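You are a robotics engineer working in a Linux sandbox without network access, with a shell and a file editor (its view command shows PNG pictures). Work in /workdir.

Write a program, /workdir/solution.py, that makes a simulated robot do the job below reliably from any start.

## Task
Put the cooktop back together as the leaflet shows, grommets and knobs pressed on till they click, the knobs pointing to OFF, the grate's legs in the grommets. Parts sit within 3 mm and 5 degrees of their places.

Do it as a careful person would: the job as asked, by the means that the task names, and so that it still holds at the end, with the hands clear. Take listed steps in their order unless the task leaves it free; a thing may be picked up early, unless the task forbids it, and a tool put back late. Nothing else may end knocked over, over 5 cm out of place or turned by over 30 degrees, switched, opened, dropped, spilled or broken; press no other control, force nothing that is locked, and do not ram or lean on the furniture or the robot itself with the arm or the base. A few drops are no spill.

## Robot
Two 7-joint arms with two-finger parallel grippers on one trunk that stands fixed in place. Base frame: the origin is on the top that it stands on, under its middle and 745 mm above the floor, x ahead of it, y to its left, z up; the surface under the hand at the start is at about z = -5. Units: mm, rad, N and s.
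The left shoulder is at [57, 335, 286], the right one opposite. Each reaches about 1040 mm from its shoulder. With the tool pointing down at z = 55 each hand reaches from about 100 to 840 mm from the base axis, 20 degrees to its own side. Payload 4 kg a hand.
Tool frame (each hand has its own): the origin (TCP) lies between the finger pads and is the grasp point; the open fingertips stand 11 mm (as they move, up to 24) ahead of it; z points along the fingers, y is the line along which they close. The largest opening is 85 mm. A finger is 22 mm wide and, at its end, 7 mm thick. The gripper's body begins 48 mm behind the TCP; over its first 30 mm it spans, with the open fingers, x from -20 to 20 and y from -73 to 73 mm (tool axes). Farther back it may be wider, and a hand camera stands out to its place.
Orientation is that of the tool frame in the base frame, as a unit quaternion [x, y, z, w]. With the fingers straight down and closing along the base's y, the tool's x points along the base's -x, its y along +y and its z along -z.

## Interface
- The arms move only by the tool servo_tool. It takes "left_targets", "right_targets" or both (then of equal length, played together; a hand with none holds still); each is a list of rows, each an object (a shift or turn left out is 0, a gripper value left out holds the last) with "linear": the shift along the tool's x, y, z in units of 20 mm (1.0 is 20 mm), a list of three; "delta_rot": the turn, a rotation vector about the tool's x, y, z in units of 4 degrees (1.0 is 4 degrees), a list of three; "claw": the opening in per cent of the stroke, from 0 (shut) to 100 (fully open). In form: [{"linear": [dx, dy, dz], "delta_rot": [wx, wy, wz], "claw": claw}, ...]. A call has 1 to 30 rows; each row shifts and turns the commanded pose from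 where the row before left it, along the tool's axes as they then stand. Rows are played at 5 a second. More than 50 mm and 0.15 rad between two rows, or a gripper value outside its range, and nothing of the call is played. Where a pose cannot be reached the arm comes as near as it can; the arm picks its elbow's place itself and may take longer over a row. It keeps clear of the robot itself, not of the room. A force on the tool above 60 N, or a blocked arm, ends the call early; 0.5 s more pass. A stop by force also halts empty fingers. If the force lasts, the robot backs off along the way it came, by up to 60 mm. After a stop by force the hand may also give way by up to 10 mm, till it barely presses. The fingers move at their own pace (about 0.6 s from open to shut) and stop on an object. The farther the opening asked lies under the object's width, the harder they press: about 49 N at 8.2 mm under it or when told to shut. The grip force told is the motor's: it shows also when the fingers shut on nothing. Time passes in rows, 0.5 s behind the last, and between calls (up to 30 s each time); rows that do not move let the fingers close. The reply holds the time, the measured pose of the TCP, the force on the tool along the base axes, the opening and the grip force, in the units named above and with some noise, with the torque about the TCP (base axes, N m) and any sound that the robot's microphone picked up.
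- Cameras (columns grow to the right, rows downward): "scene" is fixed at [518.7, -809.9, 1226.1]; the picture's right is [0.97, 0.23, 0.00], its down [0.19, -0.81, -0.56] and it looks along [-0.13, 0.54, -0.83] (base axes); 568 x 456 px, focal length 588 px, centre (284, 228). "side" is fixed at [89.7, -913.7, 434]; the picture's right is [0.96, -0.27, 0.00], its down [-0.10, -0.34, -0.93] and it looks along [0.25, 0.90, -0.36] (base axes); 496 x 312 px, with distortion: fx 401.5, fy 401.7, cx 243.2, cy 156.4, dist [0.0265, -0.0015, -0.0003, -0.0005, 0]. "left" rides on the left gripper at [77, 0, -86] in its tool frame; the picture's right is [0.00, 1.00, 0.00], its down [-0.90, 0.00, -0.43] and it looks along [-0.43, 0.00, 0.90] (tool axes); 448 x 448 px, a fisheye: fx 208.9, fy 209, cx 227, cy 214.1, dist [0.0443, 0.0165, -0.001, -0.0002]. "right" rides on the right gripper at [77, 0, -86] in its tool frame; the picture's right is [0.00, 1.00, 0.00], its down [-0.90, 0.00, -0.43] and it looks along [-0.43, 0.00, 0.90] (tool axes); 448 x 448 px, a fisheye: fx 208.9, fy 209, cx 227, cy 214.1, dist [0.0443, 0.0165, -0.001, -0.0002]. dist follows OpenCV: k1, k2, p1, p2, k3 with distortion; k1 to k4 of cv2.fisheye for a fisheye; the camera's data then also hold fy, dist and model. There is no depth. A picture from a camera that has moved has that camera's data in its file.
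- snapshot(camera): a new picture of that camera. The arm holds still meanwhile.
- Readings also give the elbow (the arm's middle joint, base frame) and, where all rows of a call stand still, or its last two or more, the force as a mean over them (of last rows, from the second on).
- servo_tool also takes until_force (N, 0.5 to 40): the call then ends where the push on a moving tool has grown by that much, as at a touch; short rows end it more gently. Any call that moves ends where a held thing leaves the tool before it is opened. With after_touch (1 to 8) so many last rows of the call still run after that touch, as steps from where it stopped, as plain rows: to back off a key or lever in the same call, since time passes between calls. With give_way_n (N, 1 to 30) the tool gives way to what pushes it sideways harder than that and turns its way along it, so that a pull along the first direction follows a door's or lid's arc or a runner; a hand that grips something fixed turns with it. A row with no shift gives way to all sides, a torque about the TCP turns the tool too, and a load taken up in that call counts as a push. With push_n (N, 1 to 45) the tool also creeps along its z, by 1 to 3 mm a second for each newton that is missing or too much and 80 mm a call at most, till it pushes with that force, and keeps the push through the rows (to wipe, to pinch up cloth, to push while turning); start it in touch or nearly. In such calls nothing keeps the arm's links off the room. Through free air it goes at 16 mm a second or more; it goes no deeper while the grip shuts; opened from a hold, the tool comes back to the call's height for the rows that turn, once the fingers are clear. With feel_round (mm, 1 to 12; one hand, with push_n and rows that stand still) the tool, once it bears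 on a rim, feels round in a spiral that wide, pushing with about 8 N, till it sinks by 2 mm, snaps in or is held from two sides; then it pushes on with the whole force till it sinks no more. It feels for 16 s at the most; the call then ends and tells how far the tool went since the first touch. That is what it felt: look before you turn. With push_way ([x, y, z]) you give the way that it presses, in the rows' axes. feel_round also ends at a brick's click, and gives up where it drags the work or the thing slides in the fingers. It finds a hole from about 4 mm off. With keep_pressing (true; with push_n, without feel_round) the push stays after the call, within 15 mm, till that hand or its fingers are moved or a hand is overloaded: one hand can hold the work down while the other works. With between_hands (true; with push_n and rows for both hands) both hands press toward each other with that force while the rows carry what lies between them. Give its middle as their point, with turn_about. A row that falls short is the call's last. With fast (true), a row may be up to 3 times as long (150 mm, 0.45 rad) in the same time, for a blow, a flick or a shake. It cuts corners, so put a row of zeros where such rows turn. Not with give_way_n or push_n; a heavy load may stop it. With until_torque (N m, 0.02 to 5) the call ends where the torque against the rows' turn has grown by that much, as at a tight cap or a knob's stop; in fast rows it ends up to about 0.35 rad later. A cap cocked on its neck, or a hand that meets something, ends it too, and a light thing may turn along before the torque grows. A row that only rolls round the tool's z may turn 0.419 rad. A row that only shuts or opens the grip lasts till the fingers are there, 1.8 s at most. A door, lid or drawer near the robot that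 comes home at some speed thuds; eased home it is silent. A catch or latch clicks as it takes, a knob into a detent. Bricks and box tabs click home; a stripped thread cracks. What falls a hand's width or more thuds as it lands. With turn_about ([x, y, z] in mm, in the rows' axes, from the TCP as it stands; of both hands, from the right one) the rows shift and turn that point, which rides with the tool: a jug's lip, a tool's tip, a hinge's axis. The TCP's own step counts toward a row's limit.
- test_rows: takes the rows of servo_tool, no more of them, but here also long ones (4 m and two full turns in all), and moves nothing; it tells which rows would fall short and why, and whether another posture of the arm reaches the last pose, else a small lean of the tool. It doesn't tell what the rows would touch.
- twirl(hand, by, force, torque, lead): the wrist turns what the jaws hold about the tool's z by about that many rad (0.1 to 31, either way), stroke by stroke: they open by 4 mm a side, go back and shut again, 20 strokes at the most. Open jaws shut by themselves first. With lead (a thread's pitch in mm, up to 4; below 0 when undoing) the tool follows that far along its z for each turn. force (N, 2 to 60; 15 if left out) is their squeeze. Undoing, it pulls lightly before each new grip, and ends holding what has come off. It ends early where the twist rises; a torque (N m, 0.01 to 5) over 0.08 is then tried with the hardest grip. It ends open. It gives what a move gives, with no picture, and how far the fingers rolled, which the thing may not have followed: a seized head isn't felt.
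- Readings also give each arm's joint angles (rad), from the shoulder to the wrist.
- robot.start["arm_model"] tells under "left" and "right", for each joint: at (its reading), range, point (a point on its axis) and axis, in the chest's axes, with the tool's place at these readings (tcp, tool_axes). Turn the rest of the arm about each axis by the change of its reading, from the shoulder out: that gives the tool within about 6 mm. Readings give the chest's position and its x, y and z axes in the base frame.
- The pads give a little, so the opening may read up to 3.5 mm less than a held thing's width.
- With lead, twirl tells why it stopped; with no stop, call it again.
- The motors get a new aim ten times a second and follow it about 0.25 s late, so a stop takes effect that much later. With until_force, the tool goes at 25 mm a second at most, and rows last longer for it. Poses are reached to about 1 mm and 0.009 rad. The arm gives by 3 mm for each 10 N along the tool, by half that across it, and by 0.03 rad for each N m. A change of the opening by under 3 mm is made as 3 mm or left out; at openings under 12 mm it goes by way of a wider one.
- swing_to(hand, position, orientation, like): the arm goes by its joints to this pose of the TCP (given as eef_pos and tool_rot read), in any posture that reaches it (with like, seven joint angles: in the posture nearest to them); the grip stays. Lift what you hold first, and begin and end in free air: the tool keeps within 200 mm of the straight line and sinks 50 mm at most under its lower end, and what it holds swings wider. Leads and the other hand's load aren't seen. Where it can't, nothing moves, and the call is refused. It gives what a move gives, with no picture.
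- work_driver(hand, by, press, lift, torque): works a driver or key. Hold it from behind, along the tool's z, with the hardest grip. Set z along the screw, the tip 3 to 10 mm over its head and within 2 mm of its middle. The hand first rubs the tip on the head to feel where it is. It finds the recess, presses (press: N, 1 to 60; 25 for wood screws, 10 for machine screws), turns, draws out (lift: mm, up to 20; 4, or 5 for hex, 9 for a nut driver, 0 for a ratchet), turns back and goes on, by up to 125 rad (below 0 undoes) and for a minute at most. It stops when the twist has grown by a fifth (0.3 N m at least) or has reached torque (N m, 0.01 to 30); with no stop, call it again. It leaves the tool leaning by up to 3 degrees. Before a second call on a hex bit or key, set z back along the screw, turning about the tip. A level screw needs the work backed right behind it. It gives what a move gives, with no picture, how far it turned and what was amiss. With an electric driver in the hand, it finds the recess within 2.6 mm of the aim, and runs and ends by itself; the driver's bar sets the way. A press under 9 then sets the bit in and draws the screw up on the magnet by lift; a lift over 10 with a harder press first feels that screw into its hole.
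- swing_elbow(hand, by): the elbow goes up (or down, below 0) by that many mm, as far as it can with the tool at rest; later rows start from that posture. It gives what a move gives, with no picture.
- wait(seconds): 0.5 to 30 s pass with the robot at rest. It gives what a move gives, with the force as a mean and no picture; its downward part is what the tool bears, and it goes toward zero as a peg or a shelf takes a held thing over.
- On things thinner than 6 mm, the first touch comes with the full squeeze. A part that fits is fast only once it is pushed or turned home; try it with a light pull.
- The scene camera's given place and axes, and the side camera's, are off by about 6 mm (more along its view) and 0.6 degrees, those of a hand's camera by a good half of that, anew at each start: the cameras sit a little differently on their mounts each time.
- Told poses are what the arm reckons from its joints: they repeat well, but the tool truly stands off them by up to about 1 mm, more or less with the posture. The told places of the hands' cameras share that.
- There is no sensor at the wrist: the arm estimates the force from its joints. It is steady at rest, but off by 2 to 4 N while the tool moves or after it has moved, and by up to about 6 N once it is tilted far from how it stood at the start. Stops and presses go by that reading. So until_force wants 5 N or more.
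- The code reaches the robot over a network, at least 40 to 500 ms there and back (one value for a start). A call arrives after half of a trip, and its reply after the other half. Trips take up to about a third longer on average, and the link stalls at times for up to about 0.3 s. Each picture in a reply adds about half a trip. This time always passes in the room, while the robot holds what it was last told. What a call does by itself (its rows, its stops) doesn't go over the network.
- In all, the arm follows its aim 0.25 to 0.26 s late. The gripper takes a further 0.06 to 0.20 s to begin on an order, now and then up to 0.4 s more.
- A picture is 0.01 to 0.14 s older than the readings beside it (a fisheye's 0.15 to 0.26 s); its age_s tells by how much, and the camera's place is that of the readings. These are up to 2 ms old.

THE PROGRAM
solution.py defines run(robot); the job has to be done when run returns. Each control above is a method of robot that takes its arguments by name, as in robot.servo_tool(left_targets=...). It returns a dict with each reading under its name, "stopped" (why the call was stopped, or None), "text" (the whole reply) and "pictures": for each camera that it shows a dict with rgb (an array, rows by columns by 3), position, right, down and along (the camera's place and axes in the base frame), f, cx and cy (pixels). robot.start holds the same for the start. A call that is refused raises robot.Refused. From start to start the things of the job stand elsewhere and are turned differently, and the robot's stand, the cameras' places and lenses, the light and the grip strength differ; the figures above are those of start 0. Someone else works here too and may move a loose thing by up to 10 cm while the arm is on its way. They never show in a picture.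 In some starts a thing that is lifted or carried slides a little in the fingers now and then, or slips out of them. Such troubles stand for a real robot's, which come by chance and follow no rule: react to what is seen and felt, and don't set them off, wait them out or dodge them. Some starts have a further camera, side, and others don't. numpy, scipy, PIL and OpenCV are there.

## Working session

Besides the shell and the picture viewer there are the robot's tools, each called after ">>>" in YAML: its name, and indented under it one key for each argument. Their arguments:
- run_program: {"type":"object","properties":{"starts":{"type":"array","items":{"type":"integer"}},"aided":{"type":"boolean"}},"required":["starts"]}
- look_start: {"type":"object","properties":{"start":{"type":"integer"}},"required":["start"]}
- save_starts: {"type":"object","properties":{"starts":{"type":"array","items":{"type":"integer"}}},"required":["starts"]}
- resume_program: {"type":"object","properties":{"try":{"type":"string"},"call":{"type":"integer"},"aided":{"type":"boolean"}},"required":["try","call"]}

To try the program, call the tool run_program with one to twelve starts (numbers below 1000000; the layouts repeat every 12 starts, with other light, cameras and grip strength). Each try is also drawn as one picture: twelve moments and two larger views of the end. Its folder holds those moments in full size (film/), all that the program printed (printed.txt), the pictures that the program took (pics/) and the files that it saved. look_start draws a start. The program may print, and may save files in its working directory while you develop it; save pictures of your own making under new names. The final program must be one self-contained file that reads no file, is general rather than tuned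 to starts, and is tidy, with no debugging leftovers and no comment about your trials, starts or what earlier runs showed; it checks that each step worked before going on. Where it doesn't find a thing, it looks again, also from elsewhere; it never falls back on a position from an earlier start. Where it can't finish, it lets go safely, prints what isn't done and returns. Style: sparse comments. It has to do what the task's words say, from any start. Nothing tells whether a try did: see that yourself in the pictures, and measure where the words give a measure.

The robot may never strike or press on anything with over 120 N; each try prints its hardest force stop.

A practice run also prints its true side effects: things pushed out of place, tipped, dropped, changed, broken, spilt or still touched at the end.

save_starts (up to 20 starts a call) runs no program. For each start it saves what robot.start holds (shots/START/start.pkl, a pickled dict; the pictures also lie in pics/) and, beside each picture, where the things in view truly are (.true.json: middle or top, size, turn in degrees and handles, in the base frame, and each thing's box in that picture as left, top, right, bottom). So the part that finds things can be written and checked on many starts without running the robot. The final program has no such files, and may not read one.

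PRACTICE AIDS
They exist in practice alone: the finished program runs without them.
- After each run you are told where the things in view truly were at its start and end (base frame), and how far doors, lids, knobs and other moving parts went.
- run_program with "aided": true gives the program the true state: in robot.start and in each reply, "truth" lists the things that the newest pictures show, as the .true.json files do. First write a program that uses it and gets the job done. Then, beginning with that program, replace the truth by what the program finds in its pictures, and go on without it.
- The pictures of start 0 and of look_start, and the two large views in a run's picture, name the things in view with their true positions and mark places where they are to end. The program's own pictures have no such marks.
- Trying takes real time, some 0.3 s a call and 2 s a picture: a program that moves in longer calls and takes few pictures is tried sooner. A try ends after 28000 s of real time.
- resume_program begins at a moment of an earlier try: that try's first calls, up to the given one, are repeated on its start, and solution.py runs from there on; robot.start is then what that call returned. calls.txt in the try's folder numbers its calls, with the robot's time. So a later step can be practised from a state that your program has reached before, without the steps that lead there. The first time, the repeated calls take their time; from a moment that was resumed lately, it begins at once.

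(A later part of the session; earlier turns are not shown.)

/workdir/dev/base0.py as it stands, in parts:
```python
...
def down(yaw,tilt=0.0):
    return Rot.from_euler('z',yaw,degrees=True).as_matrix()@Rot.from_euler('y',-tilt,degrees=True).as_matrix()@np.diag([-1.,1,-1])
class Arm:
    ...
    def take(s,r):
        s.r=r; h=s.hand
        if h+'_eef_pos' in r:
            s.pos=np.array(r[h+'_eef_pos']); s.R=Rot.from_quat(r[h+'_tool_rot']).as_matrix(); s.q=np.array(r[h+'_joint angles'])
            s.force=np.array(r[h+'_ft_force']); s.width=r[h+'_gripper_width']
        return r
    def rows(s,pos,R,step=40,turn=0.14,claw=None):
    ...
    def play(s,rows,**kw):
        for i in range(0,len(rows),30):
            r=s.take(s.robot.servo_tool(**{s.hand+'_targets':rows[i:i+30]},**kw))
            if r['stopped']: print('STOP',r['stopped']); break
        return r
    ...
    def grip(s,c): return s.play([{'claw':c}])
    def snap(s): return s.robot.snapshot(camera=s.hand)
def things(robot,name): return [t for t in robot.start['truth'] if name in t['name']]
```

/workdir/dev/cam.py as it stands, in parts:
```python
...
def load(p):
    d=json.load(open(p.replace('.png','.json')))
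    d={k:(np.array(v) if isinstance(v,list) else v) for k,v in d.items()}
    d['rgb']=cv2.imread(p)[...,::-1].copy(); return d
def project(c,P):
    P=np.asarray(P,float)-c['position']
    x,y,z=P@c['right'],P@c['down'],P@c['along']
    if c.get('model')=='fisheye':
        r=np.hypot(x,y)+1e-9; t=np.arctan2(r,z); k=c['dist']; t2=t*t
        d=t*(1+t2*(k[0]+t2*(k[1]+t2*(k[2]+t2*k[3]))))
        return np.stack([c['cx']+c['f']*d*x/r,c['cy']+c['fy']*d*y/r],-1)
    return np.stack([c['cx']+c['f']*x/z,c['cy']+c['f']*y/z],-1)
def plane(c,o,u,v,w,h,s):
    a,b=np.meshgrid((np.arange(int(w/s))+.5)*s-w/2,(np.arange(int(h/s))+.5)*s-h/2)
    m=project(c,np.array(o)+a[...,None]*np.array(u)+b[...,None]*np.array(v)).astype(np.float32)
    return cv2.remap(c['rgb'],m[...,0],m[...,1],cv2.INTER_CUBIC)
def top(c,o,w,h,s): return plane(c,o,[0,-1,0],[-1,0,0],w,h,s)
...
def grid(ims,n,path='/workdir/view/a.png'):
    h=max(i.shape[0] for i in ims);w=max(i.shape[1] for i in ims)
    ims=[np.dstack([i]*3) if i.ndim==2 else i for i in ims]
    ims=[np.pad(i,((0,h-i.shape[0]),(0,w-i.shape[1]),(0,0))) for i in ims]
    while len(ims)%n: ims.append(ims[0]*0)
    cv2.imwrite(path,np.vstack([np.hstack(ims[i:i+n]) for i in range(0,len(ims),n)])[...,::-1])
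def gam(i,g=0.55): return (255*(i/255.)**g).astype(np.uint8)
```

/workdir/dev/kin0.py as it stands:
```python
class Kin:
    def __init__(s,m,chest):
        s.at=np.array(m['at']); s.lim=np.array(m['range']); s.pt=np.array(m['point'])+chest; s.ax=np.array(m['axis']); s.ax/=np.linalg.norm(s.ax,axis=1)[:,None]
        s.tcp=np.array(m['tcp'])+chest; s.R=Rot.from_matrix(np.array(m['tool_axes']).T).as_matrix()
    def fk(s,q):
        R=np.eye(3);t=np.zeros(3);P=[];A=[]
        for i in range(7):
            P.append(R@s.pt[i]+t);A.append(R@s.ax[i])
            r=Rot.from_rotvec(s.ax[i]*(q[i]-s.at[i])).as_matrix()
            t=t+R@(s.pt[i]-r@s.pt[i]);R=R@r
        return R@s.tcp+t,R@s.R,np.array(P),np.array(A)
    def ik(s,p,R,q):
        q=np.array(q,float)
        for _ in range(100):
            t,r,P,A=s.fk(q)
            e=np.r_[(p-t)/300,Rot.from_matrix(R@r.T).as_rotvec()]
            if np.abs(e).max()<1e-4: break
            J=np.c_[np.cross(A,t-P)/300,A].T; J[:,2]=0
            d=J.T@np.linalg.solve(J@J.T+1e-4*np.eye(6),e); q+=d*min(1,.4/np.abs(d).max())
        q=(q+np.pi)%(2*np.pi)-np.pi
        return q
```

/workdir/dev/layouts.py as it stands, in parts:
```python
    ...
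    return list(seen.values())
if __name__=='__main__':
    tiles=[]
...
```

>>> run_program:
  starts: [12]
  aided: true

```text
start 12: the program ran to its end; ended at 265 s after 134 calls; force stops 0; side effects: none; picture: runs/008_start12/film.png
truly, at the start (base frame, mm): cooktop middle [307.0, 27.0, 20.0], turned -86.0 degrees; drip ring middle [237.0, -352.0, 1.0], turned 156.0 degrees; large burner crown middle [67.0, -76.0, 4.0], turned -172.0 degrees; large burner cap middle [381.0, -230.0, -2.0], turned -146.0 degrees; drip ring middle [406.0, -376.0, 1.0], turned -52.0 degrees; small burner crown middle [122.0, -221.0, 4.0], turned -73.0 degrees; small burner cap middle [624.0, -294.0, -2.0], turned 116.0 degrees; pan grate middle [379.0, 490.0, 13.0], turned -78.0 degrees; gas knob middle [223.0, 297.0, 4.0], turned 19.0 degrees; gas knob middle [133.0, 247.0, 4.0], turned 17.0 degrees; grate grommet middle [139.0, 135.0, 0.0], turned 159.0 degrees; grate grommet middle [136.0, 347.0, 0.0], turned 87.0 degrees; grate grommet middle [443.0, 232.0, 0.0], turned -64.0 degrees; grate grommet middle [541.0, 250.0, 0.0], turned 63.0 degrees; leaflet middle [609.0, -22.0, 124.0], turned -87.0 degrees; grommet block middle [397.0, 271.0, -3.0], turned -86.0 degrees
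truly, at the end (base frame, mm): cooktop middle [307.0, 27.0, 20.0], turned -86.0 degrees; drip ring middle [237.0, -352.0, 1.0], turned 156.0 degrees; large burner crown middle [67.0, -76.0, 4.0], turned -172.0 degrees; large burner cap middle [381.0, -230.0, -2.0], turned -146.0 degrees; drip ring middle [406.0, -376.0, 1.0], turned -52.0 degrees; small burner crown middle [122.0, -221.0, 4.0], turned -73.0 degrees; small burner cap middle [624.0, -294.0, -2.0], turned 116.0 degrees; pan grate middle [379.0, 490.0, 13.0], turned -78.0 degrees; gas knob middle [223.0, 297.0, 4.0], turned 19.0 degrees; gas knob middle [133.0, 247.0, 4.0], turned 17.0 degrees; grate grommet middle [139.0, 135.0, 0.0], turned 159.0 degrees; grate grommet middle [136.0, 347.0, 0.0], turned 87.0 degrees; grate grommet middle [443.0, 232.0, 0.0], turned -64.0 degrees; grate grommet middle [541.0, 250.0, 0.0], turned 63.0 degrees
6  0.02  0.16] [-1.1 -0.4  0.6] 41.9
z-3 [ 352.1 -200.3  193.5] [-0.26  0.02  0.16] [-0.5  0.4  1.1] 42.9
z-3 [ 352.3 -200.3  190.5] [-0.26  0.02  0.16] [-0.9  0.2  0.8] 43.9
z-3 [ 352.3 -200.2  188.4] [-0.26  0.02  0.16] [-1.1  0.3  0.5] 44.8
z-3 [ 352.4 -200.3  185.4] [-0.26  0.02  0.16] [-0.8 -0.2  0.3] 45.8
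fix [ 349.  -199.8  169.7] [0.27 0.24 0.1 ] [-0.2  0.2 -0.1] 46.8
fix [ 349.8 -200.   170.2] [-0.02 -0.26 -0.26] [ 0.   1.  -0.9] 47.9
fix [ 350.6 -200.5  169.1] [ 0.04 -0.16  0.25] [-0.3 -0.3 -1.3] 49.1
fix [ 350.3 -199.1  171. ] [-0.24  0.27 -0.26] [ 0.5 -0.8 -0.5] 50.0
fix [ 349.2 -200.6  169.4] [ 0.04 -0.16  0.25] [ 0.1 -0.5 -0.9] 51.0
STOP stopped in row 7 (right hand): the force on the tool changed by as much as was asked; the commanded pose now lies on the row's line, as far along as the tool got
touch [307.5  27.1  60. ] [ -0.08  -0.13 150.  ] [-0.6 -0.1  0.1] 111.6
touch [307.5  27.1  60. ] [ -0.08  -0.13 150.  ] [-0.5 -0.1  0. ] 112.9
STOP stopped in row 6 (right hand): the force on the tool changed by as much as was asked; the commanded pose now lies on the row's line, as far along as the tool got
touch [307.2  26.6  59.8] [ 0.16  0.04 59.77] [-0.5 -0.1  1.5] 122.5
touch [307.2  26.6  59.8] [ 0.16  0.04 59.77] [-0.7  0.1  1.1] 123.7
STOP stopped in row 6 (right hand): the force on the tool changed by as much as was asked; the commanded pose now lies on the row's line, as far along as the tool got
touch [307.1  27.5  59.8] [  0.04  -0.16 -29.84] [-0.7 -1.   2.2] 133.6
touch [307.1  27.4  59.8] [  0.04  -0.16 -29.84] [-0.7 -0.8  1.6] 134.8
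STOP stopped in row 6 (left hand): the force on the tool changed by as much as was asked; the commanded pose now lies on the row's line, as far along as the tool got
touch [307.1  27.4  59.7] [  0.02   0.26 -29.92] [0.7 0.4 1.1] 222.6
touch [307.1  27.4  59.7] [  0.12   0.2  -29.92] [0.8 0.4 0.9] 223.8
STOP stopped in row 6 (left hand): the force on the tool changed by as much as was asked; the commanded pose now lies on the row's line, as far along as the tool got
touch [307.   26.9  59.7] [-0.04  0.16 60.  ] [-0.1 -0.4  1.3] 233.5
touch [306.9  27.1  59.7] [-0.15  0.22 60.  ] [-0.2 -0.3  0.9] 234.8
STOP stopped in row 6 (left hand): the force on the tool changed by as much as was asked; the commanded pose now lies on the row's line, as far along as the tool got
touch [307.   27.1  59.5] [ -0.13   0.08 150.16] [-0.6 -0.4  2.1] 244.5
touch [307.1  27.   59.5] [ -0.13   0.08 150.16] [-0.5 -0.6  1.8] 245.7
```

```bash
cd /workdir; grep -v STOP runs/008_start12/printed.txt | head -20; python3 -c "
import sys; sys.path.insert(0,'dev')
from cam import *
ims=[]
for f in ['shots/2/pics/000_scene.png','shots/10/pics/000_scene.png','shots/0/pics/000_side.png']:
    im=gam(plane(load(f),[-100,0,500],[1,0,0],[0,0,-1],600,1100,1.5),.7).copy()
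    for x in range(-400,201,100): cv2.line(im,(int((x+400)/1.5),0),(int((x+400)/1.5),800),(255,0,0) if x==0 else (0,160,0))
    for z in range(0,1001,100): cv2.line(im,(0,int((1050-z)/1.5)),(500,int((1050-z)/1.5)),(255,0,0) if z%500==0 else (0,160,0))
    ims.append(im)
st=[]
for i in range(11):
    a=np.hstack([top(load(f'shots/{i}/pics/000_{h}.png'),[750,y,-5],750,200,3) for h,y in [('left',475),('right',-275)]]).copy(); a[33,::4]=(255,0,0); st.append(a)
ims.append(np.vstack(st))
grid(ims,4)
"
```

```text
swing [ 349.9 -200.4  200.1] [-0.26  0.02  0.16] [ 0.5  0.2 -0.2] 16.1
wait [ 350.  -200.3  200.1] [-0.26  0.02  0.16] [ 0.5 -0.1 -0.3] 17.4
wait [ 350.  -200.3  200.1] [-0.26  0.02  0.16] [ 0.5  0.  -0.1] 19.6
wait [ 350.  -200.3  200.1] [-0.26  0.02  0.16] [ 0.6 -0.3 -0.2] 22.9
wait [ 350.  -200.3  200.2] [-0.26  0.02  0.16] [ 0.3 -0.2  0. ] 27.1
wait [ 350.  -200.3  200.1] [-0.26  0.02  0.16] [ 0.5 -0.3 -0.2] 32.4
zero [ 350.  -200.3  200.2] [-0.26  0.02  0.16] [ 0.3 -0.1 -0.1] 33.4
zero [ 350.  -200.3  200.1] [-0.26  0.02  0.16] [ 0.4 -0.3  0. ] 34.3
zero [ 350.  -200.3  200.1] [-0.26  0.02  0.16] [ 0.5 -0.2  0. ] 35.2
zero [ 350.  -200.3  200.2] [-0.26  0.02  0.16] [ 0.6 -0.2  0. ] 36.2
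x.3 [ 350.  -200.3  200.1] [-0.26  0.02  0.16] [ 0.5  0.  -0.1] 37.1
x.3 [ 350.8 -200.   200.4] [-0.26  0.02  0.16] [ 0.6 -0.3  0.2] 38.1
x.3 [ 350.7 -200.   200.3] [-0.26  0.02  0.16] [0.7 0.1 0.3] 39.1
x.3 [ 350.7 -200.   200.3] [-0.26  0.02  0.16] [0.5 0.1 0.3] 40.0
x.3 [ 352.3 -200.1  200.2] [-0.26  0.02  0.16] [ 0.1 -0.1 -0.1] 41.0
z-3 [ 352.1 -200.2  196.8] [-0.26  0.02  0.16] [-1.1 -0.4  0.6] 41.9
z-3 [ 352.1 -200.3  193.5] [-0.26  0.02  0.16] [-0.5  0.4  1.1] 42.9
z-3 [ 352.3 -200.3  190.5] [-0.26  0.02  0.16] [-0.9  0.2  0.8] 43.9
z-3 [ 352.3 -200.2  188.4] [-0.26  0.02  0.16] [-1.1  0.3  0.5] 44.8
z-3 [ 352.4 -200.3  185.4] [-0.26  0.02  0.16] [-0.8 -0.2  0.3] 45.8
```

View /workdir/view/a.png

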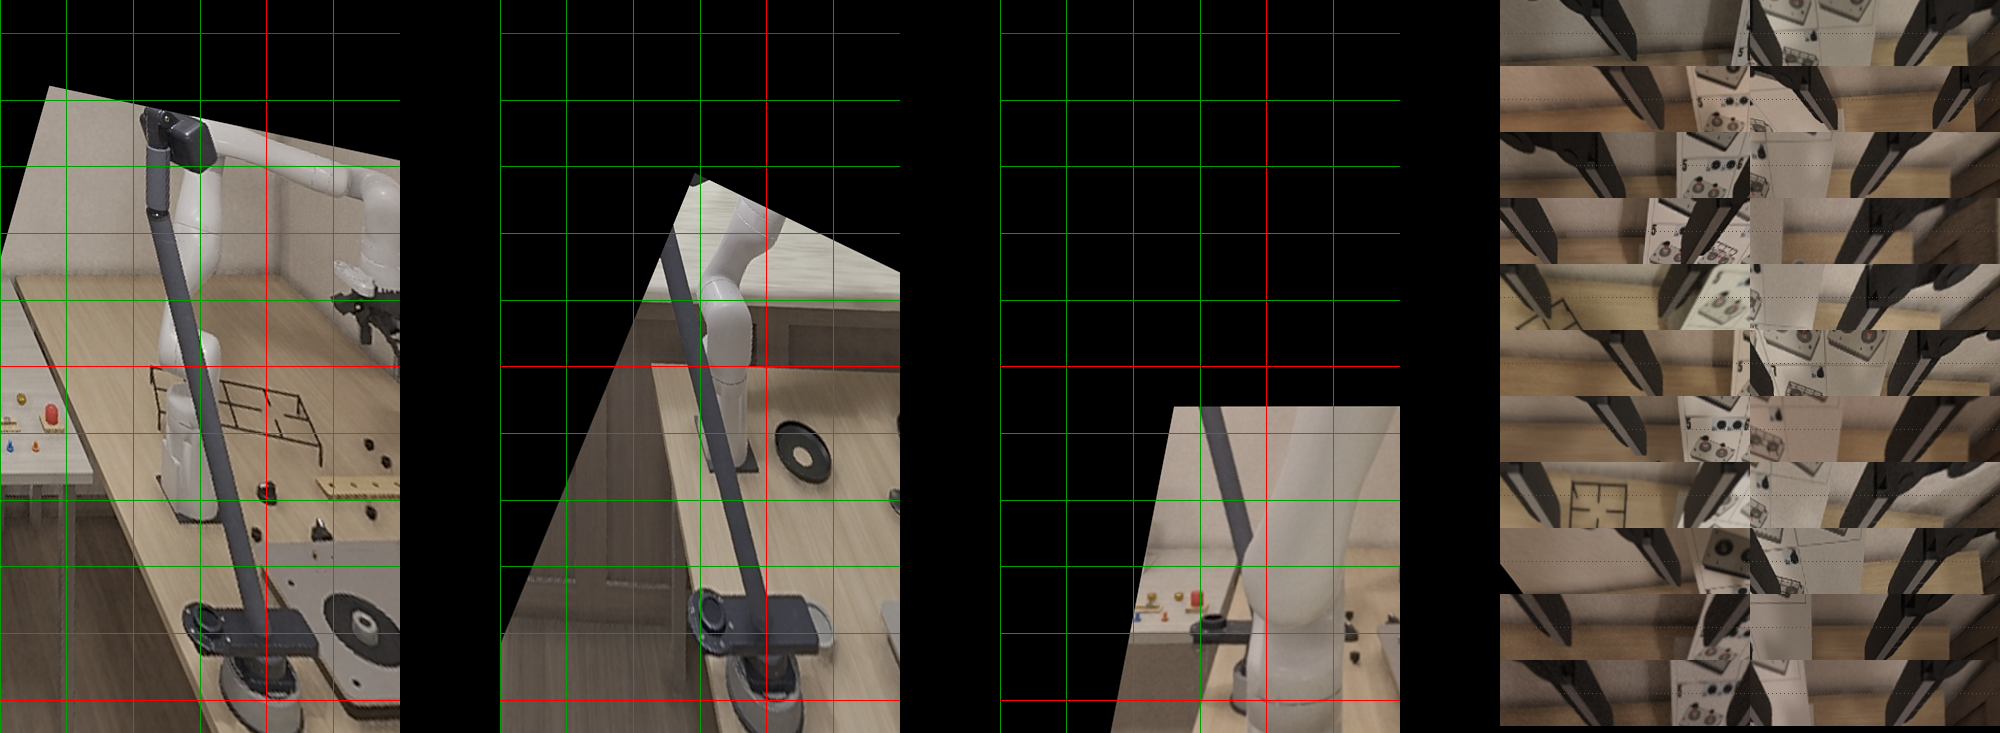

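```bash
cd /workdir; cat > dev/calib_test.py <<'E'
import sys; sys.path.insert(0,'/workdir/dev')
from cam import *
from scipy.spatial.transform import Rotation as Rot
from scipy.optimize import least_squares
np.set_printoptions(precision=2,suppress=True,linewidth=200)
def camd(c,m):
    A=np.array([c['right'],c['down'],c['along']]).T; d=dict(c)
    d['position']=c['position']+A@m[:3]; B=A@Rot.from_rotvec(np.radians(m[3:6])).as_matrix()
    d['right'],d['down'],d['along']=B.T
    d['f']=c['f']+m[6]; d['fy']=c['fy']+m[6]; d['cx']=c['cx']+m[7]; d['cy']=c['cy']+m[8]; d['dist']=c['dist']+[m[9]/100,0,0,0]
    return d
def model(g):
    hx,hy,hr,wx,wy,wr=g[:6]; P=[];N=[]
    for x,y,r,n in [(sx*hx,25+sy*hy,hr,16) for sx in(1,-1) for sy in (1,-1)]+[(sx*wx,wy,wr,48) for sx in (1,-1)]:
        a=np.arange(n)*2*np.pi/n; d=np.c_[np.cos(a),np.sin(a),0*a]; P.append([x,y,0]+r*d); N.append(d)
    return np.vstack(P),np.vstack(N)
def W(P,t): return P@Rot.from_euler('z',t[3],degrees=True).as_matrix().T+t[:3]
def edges(c,P,N,t,reach):
    uv=project(c,W(P,t)); T=np.cross([0,0,1],N); tt=project(c,W(P+T*.1,t))-uv; n=np.c_[tt[:,1],-tt[:,0]]; n/=np.linalg.norm(n,axis=1)[:,None]
    n*=np.sign(((project(c,W(P+N*.1,t))-uv)*n).sum(1))[:,None]
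    s=np.arange(-reach,reach+.01,.25); m=(uv[:,None]+n[:,None]*s[None,:,None]).astype(np.float32)
    pr=cv2.remap(c['rgb'].astype(np.float32).mean(2),m[...,0],m[...,1],cv2.INTER_CUBIC)
    g=cv2.GaussianBlur(np.gradient(pr,axis=1)*4,(13,1),2); k=np.clip(g.argmax(1),1,len(s)-2); i=np.arange(len(k))
    a,b,d=g[i,k-1],g[i,k],g[i,k+1]; o=s[k]+.25*np.clip((a-d)/(2*(a-2*b+d)-1e-9),-1,1)
    ok=(b>8)&(uv[:,1]<236)&(np.hypot(uv[:,0]-227,uv[:,1]-214)<225)&(uv.min(1)>6)&(uv.max(1)<441)
    return uv+n*o[:,None],n,ok
def solve(C,free,x):
    x=x.copy()
    for reach in [9,9,5,3,2,2]:
        P,N=model(x[14:]); E=[edges(camd(c,x),P,N,x[10:14],reach) for c in C]
        def f(y,split=False):
            z=x.copy(); z[free]=y; P,N=model(z[14:])
            r=[(((project(camd(c,z),W(P,z[10:14]))-e)*n).sum(1)+z[20])[ok] for c,(e,n,ok) in zip(C,E)]
            return r if split else np.concatenate(r)
        r=least_squares(f,x[free],loss='cauchy',f_scale=reach/5,diff_step=None); x[free]=r.x
    return x,np.array([1.48*np.median(np.abs(a)) for a in f(r.x,True)])
if __name__=='__main__':
  for h in ['right','left']:
    C=[load(f) for f in sorted(glob.glob(f'runs/008_start12/pics/*{h}.png'))[1:12]]
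    x0=np.r_[np.zeros(10),307,27,36,-86,155,72.5,5,85,25,54,0]
    for nm,free in [('ext',[0,1,2,3,4,5]),('+c',[0,1,2,3,4,5,7,8]),('+f,k',list(range(10)))]:
        x,r=solve(C,free+list(range(10,21)),x0); print(h,nm,x[:10],x[10:14],x[14:],'\n   ',r)
    for c in C: print('     ',solve([c],[10,11,12,13],x)[0][10:14]-x[10:14])
    np.save(f'dev/x_{h}.npy',x)
E
python3 dev/calib_test.py
```

```text
right ext [ 2.25  1.66  0.29 -0.4   0.38 -0.04  0.    0.    0.    0.  ] [307.27  27.64  36.16 -86.44] [155.05  72.5    5.25  84.99  25.02  54.93  -0.62] 
    [0.29 0.2  0.18 0.25 0.2  0.18 0.22 0.24 0.13 0.22 0.21]
right +c [ 1.98  1.61  0.3  -0.38  0.01 -0.11  0.   -1.64 -0.13  0.  ] [307.25  27.67  36.18 -86.45] [155.05  72.49   5.26  84.99  25.04  54.93  -0.62] 
    [0.28 0.17 0.14 0.25 0.2  0.15 0.19 0.18 0.14 0.22 0.21]
right +f,k [ 1.96  1.51  0.37 -0.4   0.01 -0.1   0.06 -1.65 -0.13 -0.11] [307.26  27.67  36.18 -86.45] [155.05  72.48   5.25  84.98  25.03  54.91  -0.61] 
    [0.25 0.18 0.13 0.23 0.19 0.16 0.22 0.16 0.14 0.2  0.21]
      [ 0.01 -0.17 -0.36  0.02]
      [ 0.09 -0.08 -0.21 -0.04]
      [ 0.01 -0.02  0.07 -0.02]
      [-0.09 -0.03  0.06 -0.  ]
      [-0.02  0.03  0.04  0.  ]
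      [-0.04  0.07  0.05  0.  ]
      [ 0.07 -0.07  0.07  0.03]
      [-0.02 -0.06 -0.06  0.03]
      [ 0.03  0.05 -0.05  0.02]
      [-0.09  0.08 -0.06 -0.02]
      [ 0.11 -0.02  0.27  0.01]
left ext [-0.58  2.38 -1.9  -0.07 -0.19  0.23  0.    0.    0.    0.  ] [306.6   27.57  35.76 -86.51] [155.03  72.48   5.26  84.99  25.06  54.87  -0.34] 
    [0.2  0.14 0.21 0.27 0.26 0.26 0.32 0.29 0.19 0.19 0.15]
left +c [-0.64  2.4  -1.91 -0.09 -0.27  0.21  0.   -0.32  0.09  0.  ] [306.6   27.57  35.76 -86.51] [155.04  72.48   5.26  85.    25.06  54.87  -0.34] 
    [0.19 0.14 0.22 0.25 0.25 0.26 0.33 0.32 0.19 0.19 0.15]
left +f,k [-0.63  2.3  -1.76 -0.1  -0.27  0.21 -0.06 -0.32  0.04 -0.07] [306.61  27.57  35.76 -86.51] [155.04  72.49   5.24  84.99  25.05  54.85  -0.32] 
    [0.19 0.15 0.22 0.27 0.24 0.26 0.36 0.3  0.19 0.18 0.14]
      [-0.11  0.05  0.09 -0.02]
      [-0.01 -0.17  0.34 -0.03]
      [ 0.13 -0.2  -0.45 -0.05]
      [ 0.27 -0.1   0.06  0.06]
      [ 0.08 -0.2  -0.11  0.03]
      [-0.3   0.03  0.05  0.01]
      [ 0.17  0.2  -0.02  0.  ]
      [-0.07  0.17 -0.04  0.03]
      [ 0.07  0.13 -0.01 -0.03]
      [ 0.   -0.06 -0.3  -0.05]
      [-0.09 -0.11 -0.06  0.01]
```

```bash
cd /workdir; cat > dev/t.py <<'E'
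from calib_test import *
h='left'; x=np.load(f'dev/x_{h}.npy'); t=x[10:14]
C=[camd(load(f),x) for f in sorted(glob.glob(f'runs/008_start12/pics/*{h}.png'))[1:12]]
Rm=Rot.from_euler('z',t[3],degrees=True).as_matrix()
def ort(c,o,w,circ=()):
    im=gam(plane(c,W(np.array(o,float),t),Rm[:,0],-Rm[:,1],w,w,w/300),.7).copy()
    for k in np.arange(-(w//2//5)*5,w/2,5):
        p=int(150+k*300/w); L=300 if k==0 else 8; cv2.line(im,(p,0),(p,L),(0,0,255)); cv2.line(im,(0,p),(L,p),(0,0,255))
    for r in circ: cv2.circle(im,(150,150),int(r*300/w),(0,255,0))
    return im
ims=[ort(C[6],[85,-87.5,13],30),ort(C[7],[-85,-87.5,13],30),ort(C[6],[-85,-87.5,13],30),ort(C[7],[85,-87.5,0],30),ort(C[6],[85,-63,0],30),ort(C[6],[165,-102.5,0],50,[15])]
ims+=[ort(C[i],[sx,25,13],50,[15]) for i,sx in [(4,85),(7,85),(3,-85),(6,-85)]]+[ort(C[4],[-85,25,-7],130,[55,15]),ort(C[7],[-85,25,-7],130,[55,15])]
grid(ims,6)
E
python3 dev/t.py
```

```text
(no output)
```

View /workdir/view/a.png

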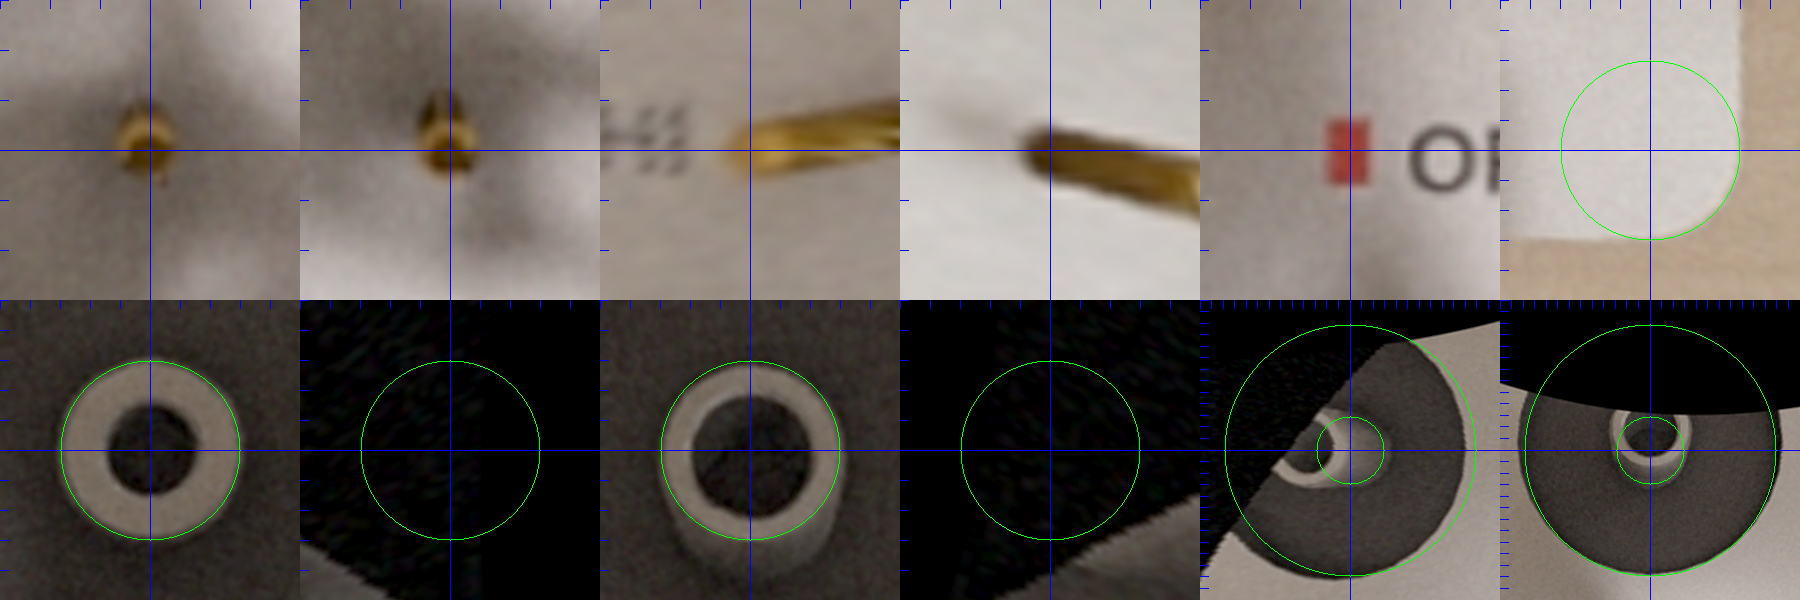

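```bash
cd /workdir; cat > dev/exp1.py <<'E'
def run(robot):
    np.set_printoptions(precision=1,suppress=True,linewidth=200)
    L,R=Arm(robot,'left'),Arm(robot,'right')
    K={h:Kin(robot.start['arm_model'][h],np.array(robot.start['chest position'])) for h in ['left','right']}
    HOB={'left':np.array([306.6,27.57,35.76]),'right':np.array([307.26,27.67,36.18])}; Rh=Rot.from_euler('z',-86.48,degrees=True).as_matrix()
    z0=-9.
    def sw(a,p,Rr):
        q=K[a.hand].ik(np.array(p),Rr,[0,.4,0,1.8,0,.9,1.5])
        a.take(robot.swing_to(hand=a.hand,position=list(map(float,p)),orientation=Rot.from_matrix(Rr).as_quat().tolist(),like=q.tolist())); extra(a)
    def extra(a):
        t=[l for l in a.r['text'].split('\n') if not l.startswith(('left_','right_','chest','clock','left joints','right joints'))]
        if t: print('     >>',' | '.join(t)[:400],[k for k in a.r if k not in robot.start and 'joints allow' not in k])
    def rep(s,a): print(s,Rh.T@(a.pos-HOB[a.hand]),'F',a.force,'w',a.width,a.r[a.hand+'_finger_force'],'t',a.r['clock']); extra(a)
    def mv(a,p,Rr=None,step=15,**k): a.play(a.rows(p,a.R if Rr is None else Rr,step),**k)
    def align(a,p):
        for i in range(5):
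            mv(a,p)
            if np.abs(a.pos-p)[:2].max()<.4: break
    def find(a,name,near):
        return min([t for t in robot.snapshot(camera=a.hand)['truth'] if name in t['name']],key=lambda t:np.linalg.norm(np.array(t['centre'][:2])-near))
    def pick(a,name,near,yaw,z,w,c,off=[0,0],tilt=0):
        Rr=down(yaw,tilt); sw(a,np.r_[np.array(near)+off,z0+130],Rr); a.grip(w)
        for h in [40,15,0]:
            t=find(a,name,near); g=np.r_[np.array(t['centre'][:2])+off,z0+z]-Rr[:,2]*18; mv(a,g+[0,0,h])
        a.grip(c); rep('grip '+name,a); o=a.pos-np.r_[t['centre'][:2],z0]; o=a.R.T@o; mv(a,g+[0,0,110]); rep('lift',a); return o
    def put(a,o,loc,yaw,above,push,feel=4,tilt=0):
        Rr=down(yaw,tilt); p=HOB[a.hand]+Rh@loc+Rr@o; print('   foot offset',Rh.T@Rr@o)
        sw(a,p+[0,0,above+60],Rr); a.snap(); align(a,p+[0,0,above]); rep('above',a); a.snap()
        mv(a,a.pos-[0,0,above+6],step=1.5,until_force=7); rep('touch',a)
        if push: a.play([{'linear':[0,0,0]}]*5,push_n=push,feel_round=feel,push_way=(a.R.T@[0,0,-1]).tolist()); rep('feel',a)
        a.snap()
    def off(a,w): a.grip(w); rep('open',a); mv(a,a.pos+[0,0,70]); extra(a)
    sw(R,[160,-612,330],down(-150))
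    for near,loc,c,yaw,push in [([541,250],[-155,97.5],18,180,15),([139,135],[-155,-47.5],15,90,30),([443,232],[155,-47.5],0,93,45)]:
        o=pick(L,'grommet',near,yaw,16,40,c,tilt=0) if near[0]>200 else None
        if o is None: continue
        put(L,o,np.r_[loc,-7],90,10,push); p=L.pos.copy(); L.grip(35); mv(L,L.pos+[0,0,20]); L.grip(0); L.snap()
        mv(L,L.pos-[0,0,25],step=1.5,until_force=7); rep('top',L); L.play([{'linear':[0,0,0]}]*10,push_n=45); rep('press',L); off(L,50)
    t=things(robot,'knob')[0]
    o=pick(L,'knob',[223,297],t['yaw']+90,22,35,0,tilt=0) if 0 else None
    sw(L,[160,612,330],down(150))
    o=pick(R,'knob',[223,297],t['yaw']+90,22,35,0)
    put(R,o,[-85,-87.8,1],3.5,15,20); p=R.pos.copy(); R.grip(35); mv(R,R.pos+[0,0,20]); R.grip(0); R.snap()
    mv(R,R.pos-[0,0,25],step=1.5,until_force=7); rep('top',R); R.play([{'linear':[0,0,0]}]*10,push_n=45); rep('press',R); off(R,50)
    o=pick(R,'drip ring',[406,-376],180,18,30,0,off=[0,-51]); put(R,o,[85,25,-10],180,25,8); off(R,15)
    o=pick(R,'small burner crown',[122,-221],60,22,70,0,tilt=-28); put(R,o,[85,25,1],120,14,10,tilt=-28); off(R,70)
    o=pick(R,'small burner cap',[624,-294],180,10,70,0); put(R,o,[85,25,21],180,9,10); off(R,70)
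    o=pick(R,'large burner crown',[67,-76],120,22,80,0); put(R,o,[-85,25,1],120,14,10); off(R,80)
    o=pick(R,'large burner cap',[381,-230],90,8,85,0); put(R,o,[-85,25,21],120,9,10); off(R,85)
    sw(R,[160,-612,330],down(-150))
    a=np.radians(12); o=pick(L,'pan grate',[379,490],102,50,35,0,off=np.array([np.sin(a),-np.cos(a)])*17); L.take(robot.wait(seconds=1)); rep('weigh',L); print(L.r['left_moment']); L.snap()
    put(L,o,[0,25,2],93.5,13,0); off(L,30); L.snap()
E
cat dev/base0.py dev/kin0.py dev/exp1.py > solution.py
```

```text
(no output)
```

>>> run_program:
  starts: [12]
  aided: true

```text
start 12: the program ran to its end; ended at 438 s after 213 calls; force stops 0; side effects: grommet block was pushed out of place; picture: runs/009_start12/film.png
truly, at the start (base frame, mm): cooktop middle [307.0, 27.0, 20.0], turned -86.0 degrees; drip ring middle [237.0, -352.0, 1.0], turned 156.0 degrees; large burner crown middle [67.0, -76.0, 4.0], turned -172.0 degrees; large burner cap middle [381.0, -230.0, -2.0], turned -146.0 degrees; drip ring middle [406.0, -376.0, 1.0], turned -52.0 degrees; small burner crown middle [122.0, -221.0, 4.0], turned -73.0 degrees; small burner cap middle [624.0, -294.0, -2.0], turned 116.0 degrees; pan grate middle [379.0, 490.0, 13.0], turned -78.0 degrees; gas knob middle [223.0, 297.0, 4.0], turned 19.0 degrees; gas knob middle [133.0, 247.0, 4.0], turned 17.0 degrees; grate grommet middle [139.0, 135.0, 0.0], turned 159.0 degrees; grate grommet middle [136.0, 347.0, 0.0], turned 87.0 degrees; grate grommet middle [443.0, 232.0, 0.0], turned -64.0 degrees; grate grommet middle [541.0, 250.0, 0.0], turned 63.0 degrees; leaflet middle [609.0, -22.0, 124.0], turned -87.0 degrees; grommet block middle [397.0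, 271.0, -3.0], turned -86.0 degrees
truly, at the end (base frame, mm): cooktop middle [307.0, 28.0, 20.0], turned -86.0 degrees; drip ring middle [237.0, -352.0, 1.0], turned 156.0 degrees; large burner crown middle [525.0, 141.0, 21.0], turned -140.0 degrees; large burner cap middle [525.0, 86.0, 13.0], turned -38.0 degrees; drip ring middle [338.0, -57.0, 37.0], turned -51.0 degrees; small burner crown middle [337.0, -56.0, 48.0], turned -13.0 degrees; small burner cap middle [625.0, -299.0, -2.0], turned 115.0 degrees; pan grate middle [369.0, 541.0, 13.0], turned -78.0 degrees; gas knob middle [213.0, 107.0, 50.0], turned -86.0 degrees; gas knob middle [133.0, 247.0, 4.0], turned 17.0 degrees; grate grommet middle [139.0, 135.0, 0.0], turned 159.0 degrees; grate grommet middle [136.0, 347.0, 0.0], turned 87.0 degrees; grate grommet middle [269.0, -130.0, 38.0], turned -66.0 degrees; leaflet middle [409.0, 177.0, 66.0], turned -87.0 degrees; grommet block middle [371.0, 354.0, -3.0], turned -25.0 degrees
long as the tool got ['stops so far', 'stopped in row 6 (right hand)']
feel [-84.6  26.9  52.9] F [-1.3  0.7  8.4] w 53.1 40.4 t 346.7
     >> the right tool went since the first touch: [1.3, -1.0, -0.2] | stops so far: 3 ['left_mean force', 'right_mean force', 'the right tool went since the first touch', 'stops so far']
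open [-84.5  26.6  53.3] F [-1.   0.2  0.9] w 68.5 0.0 t 348.7
     >> stops so far: 3 ['left_mean force', 'right_mean force', 'stops so far']
     >> stops so far: 3 ['stops so far']
     >> stops so far: 3 ['stops so far']
grip large burner cap [261.6  57.6 -18.8] F [-0.1  0.2  0.3] w 56.8 40.4 t 361.8
     >> stops so far: 3 ['left_mean force', 'right_mean force', 'stops so far']
lift [261.6  57.8  90.9] F [-0.8  0.1 -0.6] w 56.8 41.0 t 364.3
     >> stops so far: 3 ['stops so far']
   foot offset [ 0.  -0.2 26.4]
     >> stops so far: 3 ['stops so far']
above [-85.1  24.6  56.6] F [ 0.5 -0.3  1.1] w 56.8 40.6 t 370.1
     >> stops so far: 3 ['stops so far']
touch [-85.6  24.3  41.4] F [-0.7 -0.9  1.4] w 56.8 40.6 t 373.2
     >> stops so far: 3 ['stops so far']
feel [-84.4  24.4  40.1] F [-0.2 -2.4 10. ] w 56.8 40.9 t 390.5
     >> the right tool went since the first touch: [0.0, -1.3, -0.1] | stops so far: 3 ['left_mean force', 'right_mean force', 'the right tool went since the first touch', 'stops so far']
open [-84.6  24.5  40.9] F [0.1 0.2 2.5] w 72.0 0.1 t 392.5
     >> stops so far: 3 ['left_mean force', 'right_mean force', 'stops so far']
     >> stops so far: 3 ['stops so far']
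     >> stops so far: 3 ['stops so far']
     >> stops so far: 3 ['stops so far']
grip pan grate [-491.6   96.3   24.1] F [-0.1 -0.9  2. ] w 0.0 32.7 t 416.5
     >> stops so far: 3 ['left_mean force', 'right_mean force', 'stops so far']
lift [-491.6   96.4  133.3] F [ 0.2 -0.6 -1.3] w 0.0 32.3 t 418.9
     >> stops so far: 3 ['stops so far']
weigh [-491.6   96.5  132.9] F [ 0.1 -0.6 -1.3] w 0.0 32.9 t 420.6
     >> stops so far: 3 ['left_mean force', 'right_mean force', 'stops so far']
[0.1, 0.16, 0.18]
   foot offset [17.4 -0.3 68.8]
     >> stops so far: 3 ['stops so far']
above [17.2 25.  84.4] F [-0.3 -0.9  0.4] w 0.0 33.0 t 430.7
     >> stops so far: 3 ['stops so far']
touch [17.3 25.3 65.2] F [ 1.2 -0.6  4. ] w 0.0 32.5 t 434.4
     >> stops so far: 3 ['stops so far']
open [17.5 25.8 65.7] F [ 2.1 -0.6  3.6] w 25.6 0.1 t 436.1
     >> stops so far: 3 ['left_mean force', 'right_mean force', 'stops so far']
     >> stops so far: 3 ['stops so far']
```

```bash
cd /workdir; sed 's/the force on the tool changed by as much as was asked; the commanded pose now lies on the row.s line, as far along as the tool got/FORCE/' runs/009_start12/printed.txt | head -85
```

```text
grip grommet [-207.7  247.5   -9.8] F [ 1.2 -0.1  0.7] w 15.2 4.6 t 19.8
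lift [-207.   247.4   98.9] F [ 0.3  0.1 -1.2] w 15.2 4.3 t 22.1
   foot offset [-0. -0. 35.]
above [-154.6   97.6   37.6] F [0.3 0.7 1.3] w 15.2 4.6 t 31.2
STOP stopped in row 8 (left hand): FORCE
touch [-154.8   97.6   29.3] F [-0.2  0.3  3. ] w 16.8 4.7 t 34.0
     >> stopped in row 8 (left hand): FORCE ['stopped in row 8 (left hand)']
STOP stopped in row 5 (left hand): it sank and bears again, or is held from two sides; the commanded pose is now the measured one
feel [-153.8   97.1   26.4] F [0.6 1.6 2.4] w 16.3 5.8 t 42.7
     >> the left tool went since the first touch: [-0.5, -0.9, -2.8] | stopped in row 5 (left hand): it sank and bears again, or is held from two sides; the commanded pose is now the measured one ['left_mean force', 'right_mean force', 'the left tool went since the first touch', 'stopped in row 5 (left hand)']
STOP stopped in row 10 (left hand): FORCE
top [-153.2   97.4   36.1] F [ 0.  -0.1  2.4] w 0.0 31.0 t 49.9
     >> stopped in row 10 (left hand): FORCE ['stopped in row 10 (left hand)']
press [-152.8   98.    34.8] F [-8.   2.9 42.2] w 0.0 30.8 t 52.7
     >> heard: snap ['left_mean force', 'right_mean force', 'heard']
open [-152.9   98.    34.9] F [-0.2 -0.3 -0.5] w 42.4 0.0 t 55.0
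grip grommet [-195.8  149.   -10.9] F [-0.1 -0.3  0.7] w 10.9 41.0 t 66.0
lift [-194.6  148.1  100.2] F [ 0.1  0.4 -0.7] w 10.9 40.9 t 68.3
   foot offset [ 0.1  0.3 33.9]
above [155.2 -47.6  37. ] F [-0.3 -0.6  0.5] w 16.3 40.8 t 77.7
STOP stopped in row 6 (left hand): FORCE
touch [155.3 -47.4  33.3] F [ 0.1 -0.5  1.1] w 16.3 41.3 t 80.0
     >> stopped in row 6 (left hand): FORCE ['stopped in row 6 (left hand)']
STOP stopped in row 5 (left hand): it sank and bears again, or is held from two sides; the commanded pose is now the measured one
feel [154.4 -47.5  25.4] F [0.  0.5 0.5] w 16.3 40.7 t 85.0
     >> the left tool went since the first touch: [0.0, 0.7, -7.9] | heard: snap | stopped in row 5 (left hand): it sank and bears again, or is held from two sides; the commanded pose is now the measured one ['left_mean force', 'right_mean force', 'the left tool went since the first touch', 'heard', 'stopped in row 5 (left hand)']
STOP stopped in row 9 (left hand): FORCE
top [154.2 -47.8  34.9] F [-0.1  1.   2.8] w 0.0 32.7 t 92.1
     >> stopped in row 9 (left hand): FORCE ['stopped in row 9 (left hand)']
press [154.5 -47.3  34.8] F [-5.6 14.2 44.3] w 0.0 31.0 t 95.0
open [155.  -46.7  34. ] F [-0.1  1.3  0.6] w 42.4 0.0 t 96.8
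grip knob [-274.   -67.4   -5. ] F [-1.4 -0.5  0.7] w 12.0 40.4 t 127.2
lift [-274.6  -67.8  104.5] F [-0.5  0.5 -1.2] w 12.0 40.5 t 129.6
   foot offset [ 0.3 -0.  40.2]
above [-84.9 -88.1  57.2] F [ 0.3 -0.3  0.8] w 12.0 40.9 t 146.6
STOP stopped in row 7 (right hand): FORCE
touch [-85.2 -88.1  50.6] F [-0.3 -0.2  1.4] w 12.0 40.8 t 149.3
     >> stopped in row 7 (right hand): FORCE ['stopped in row 7 (right hand)']
STOP stopped in row 5 (right hand): it sank and bears again, or is held from two sides; the commanded pose is now the measured one
feel [-84.1 -88.2  42.5] F [-1.4 -1.3  3.2] w 12.0 40.7 t 158.6
     >> the right tool went since the first touch: [0.2, -1.3, 0.4] | stopped in row 5 (right hand): it sank and bears again, or is held from two sides; the commanded pose is now the measured one ['left_mean force', 'right_mean force', 'the right tool went since the first touch', 'stopped in row 5 (right hand)']
STOP stopped in row 10 (right hand): FORCE
top [-84.9 -87.7  52.9] F [-0.3 -0.9  1.2] w 0.0 33.1 t 165.7
     >> stopped in row 10 (right hand): FORCE ['stopped in row 10 (right hand)']
press [-85.  -88.   51.4] F [ -4.7 -13.6  44.8] w 0.0 30.7 t 168.5
     >> heard: snap ['left_mean force', 'right_mean force', 'heard']
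open [-84.8 -88.   51.8] F [-0.9  0.2  1. ] w 42.4 0.0 t 170.8
grip drip ring [460.1  70.3  -9.1] F [-0.7  0.   0.5] w 1.6 34.3 t 185.9
lift [458.6  71.5 100.7] F [-0.9  0.3 -1.6] w 1.6 34.5 t 188.3
   foot offset [50.9 -3.5 36.3]
above [137.1  21.1  50.7] F [-0.2  0.5 -0.6] w 1.6 34.1 t 198.0
STOP stopped in row 19 (right hand): FORCE
touch [136.7  21.4  26.6] F [-0.9 -0.2  1.6] w 1.6 34.6 t 203.0
     >> stopped in row 19 (right hand): FORCE ['stopped in row 19 (right hand)']
STOP stopped in row 5 (right hand): it sank and bears again, or is held from two sides; the commanded pose is now the measured one
feel [137.5  22.3  26.8] F [-1.4  0.1  0.5] w 1.6 34.2 t 211.0
     >> the right tool went since the first touch: [0.8, -1.1, 0.0] | stopped in row 5 (right hand): it sank and bears again, or is held from two sides; the commanded pose is now the measured one ['left_mean force', 'right_mean force', 'the right tool went since the first touch', 'stopped in row 5 (right hand)']
open [137.5  22.3  26.9] F [-0.6 -0.1 -0.3] w 12.8 0.0 t 213.1
grip small burner crown [ 229.3 -195.2   -6.7] F [-0.8  0.4  1.9] w 39.2 40.8 t 231.0
lift [ 230.2 -196.8  102.6] F [-0.8 -0.5 -1.3] w 39.2 40.7 t 233.3
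   foot offset [-7.9 -4.1 38.5]
above [77.  21.  53.7] F [-1.   1.1  0.7] w 39.2 39.9 t 237.8
STOP stopped in row 14 (right hand): FORCE
touch [76.8 21.  37.4] F [-1.1  1.4  2.2] w 39.2 40.6 t 242.0
     >> stopped in row 14 (right hand): FORCE ['stopped in row 14 (right hand)']
feel [77.9 20.7 37.6] F [-1.3  8.2  6.4] w 39.2 41.1 t 259.4
     >> the right tool went since the first touch: [-0.2, -1.1, 0.2] ['left_mean force', 'right_mean force', 'the right tool went since the first touch']
open [77.9 20.7 37.6] F [-0.6  1.  -0.6] w 60.0 0.0 t 261.4
STOP stopped in row 5 (right hand): the arm was blocked (hand on something outside); the commanded pose is now the measured one
STOP stopped in row 4 (right hand): the arm was blocked (hand on something outside); the commanded pose is now the measured one
STOP stopped in row 4 (right hand): the arm was blocked (hand on something outside); the commanded pose is now the measured one
grip small burner cap [349.8 260.9  10.9] F [-0.9 -0.1  1.4] w 0.0 33.2 t 281.8
     >> stops so far: 3 ['left_mean force', 'right_mean force', 'stops so far']
lift [345.5 296.4  94.2] F [-0.2 -0.3 -0.1] w 0.0 32.6 t 283.7
     >> stops so far: 3 ['stops so far']
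   foot offset [-12.6 -46.6  46.3]
     >> stops so far: 3 ['stops so far']
above [ 73.1 -20.4  75.4] F [-6.7  0.7 15.8] w 0.0 33.3 t 293.8
     >> stops so far: 3 ['stops so far']
STOP stopped in row 5 (right hand): FORCE
touch [ 71.9 -22.   73.7] F [-1.3  0.9  3. ] w 0.0 32.7 t 296.0
     >> stops so far: 3 | stopped in row 5 (right hand): FORCE ['stops so far', 'stopped in row 5 (right hand)']
STOP stopped in row 5 (right hand): it sank and bears again, or is held from two sides; the commanded pose is now the measured one
feel [ 74.3 -26.6  35.7] F [-2.7 -0.2  3.4] w 0.0 32.8 t 303.1
     >> the right tool went since the first touch: [-4.3, -3.0, -37.7] | stops so far: 3 | stopped in row 5 (right hand): it sank and bears again, or is held from two sides; the commanded pose is now the measured one ['left_mean force', 'right_mean force', 'the right tool went since the first touch', 'stops so far', 'stopped in row 5 (right hand)']
```

View /workdir/runs/009_start12/film.png

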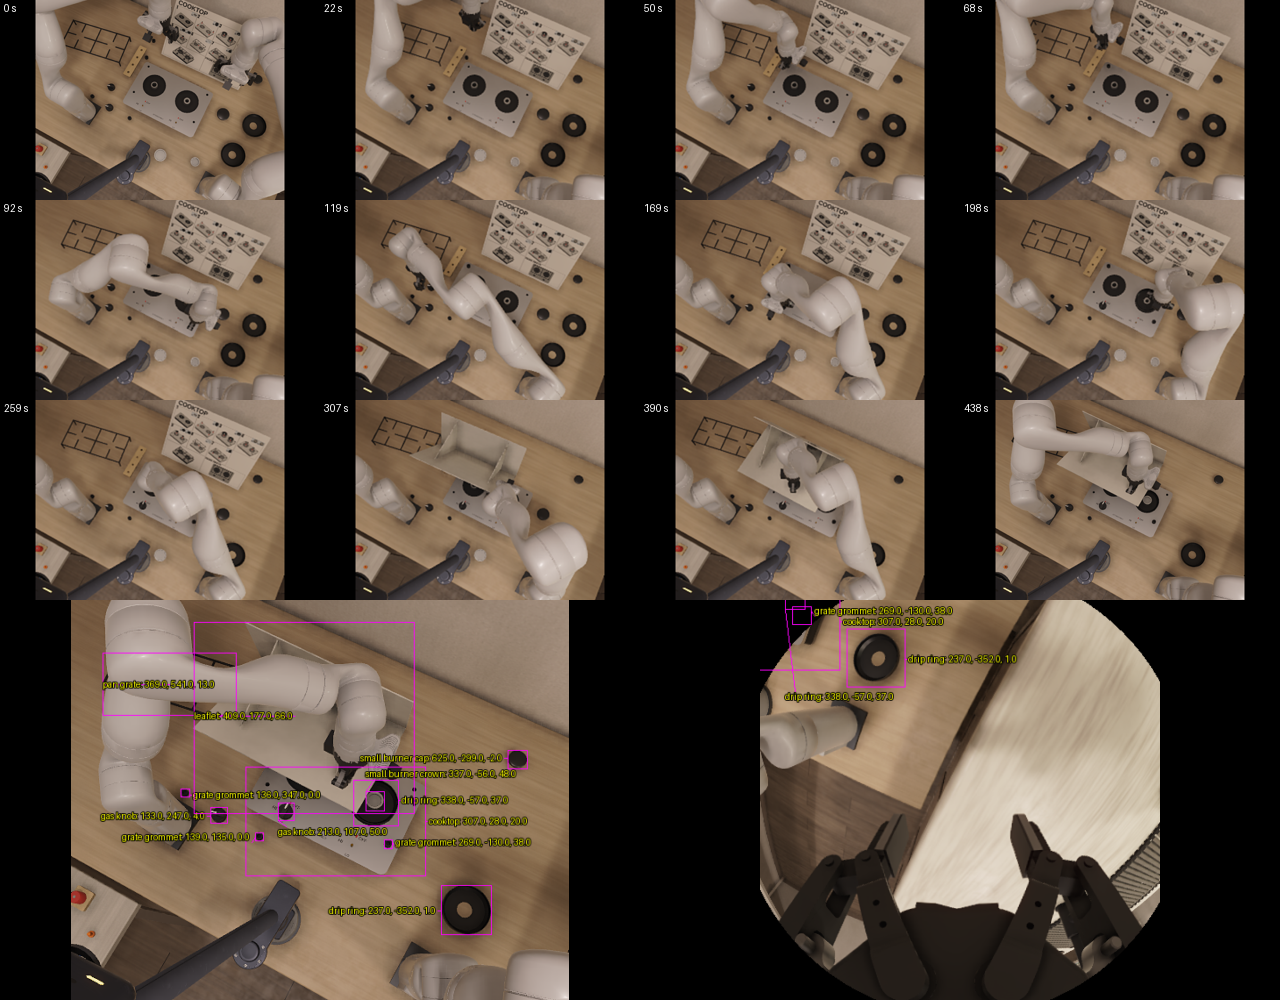

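```bash
cd /workdir; python3 -c "
import sys; sys.path.insert(0,'dev')
from cam import *
R=[load(f) for f in sorted(glob.glob('runs/009_start12/pics/*right.png'))[1:]]
L=[load(f) for f in sorted(glob.glob('runs/009_start12/pics/*left.png'))[1:]]
ims=[cv2.resize(gam(c['rgb'][170:320,152:302],.7),None,fx=2,fy=2,interpolation=cv2.INTER_CUBIC) for c in [L[2],L[4],L[5],L[6],L[11],L[12],R[4],R[5],R[6],R[18],R[19]]]
ims.append(cv2.resize(gam(R[12]['rgb'][120:370,40:290],.7),(300,300)))
grid(ims,6)
"
```

```text
(no output)
```

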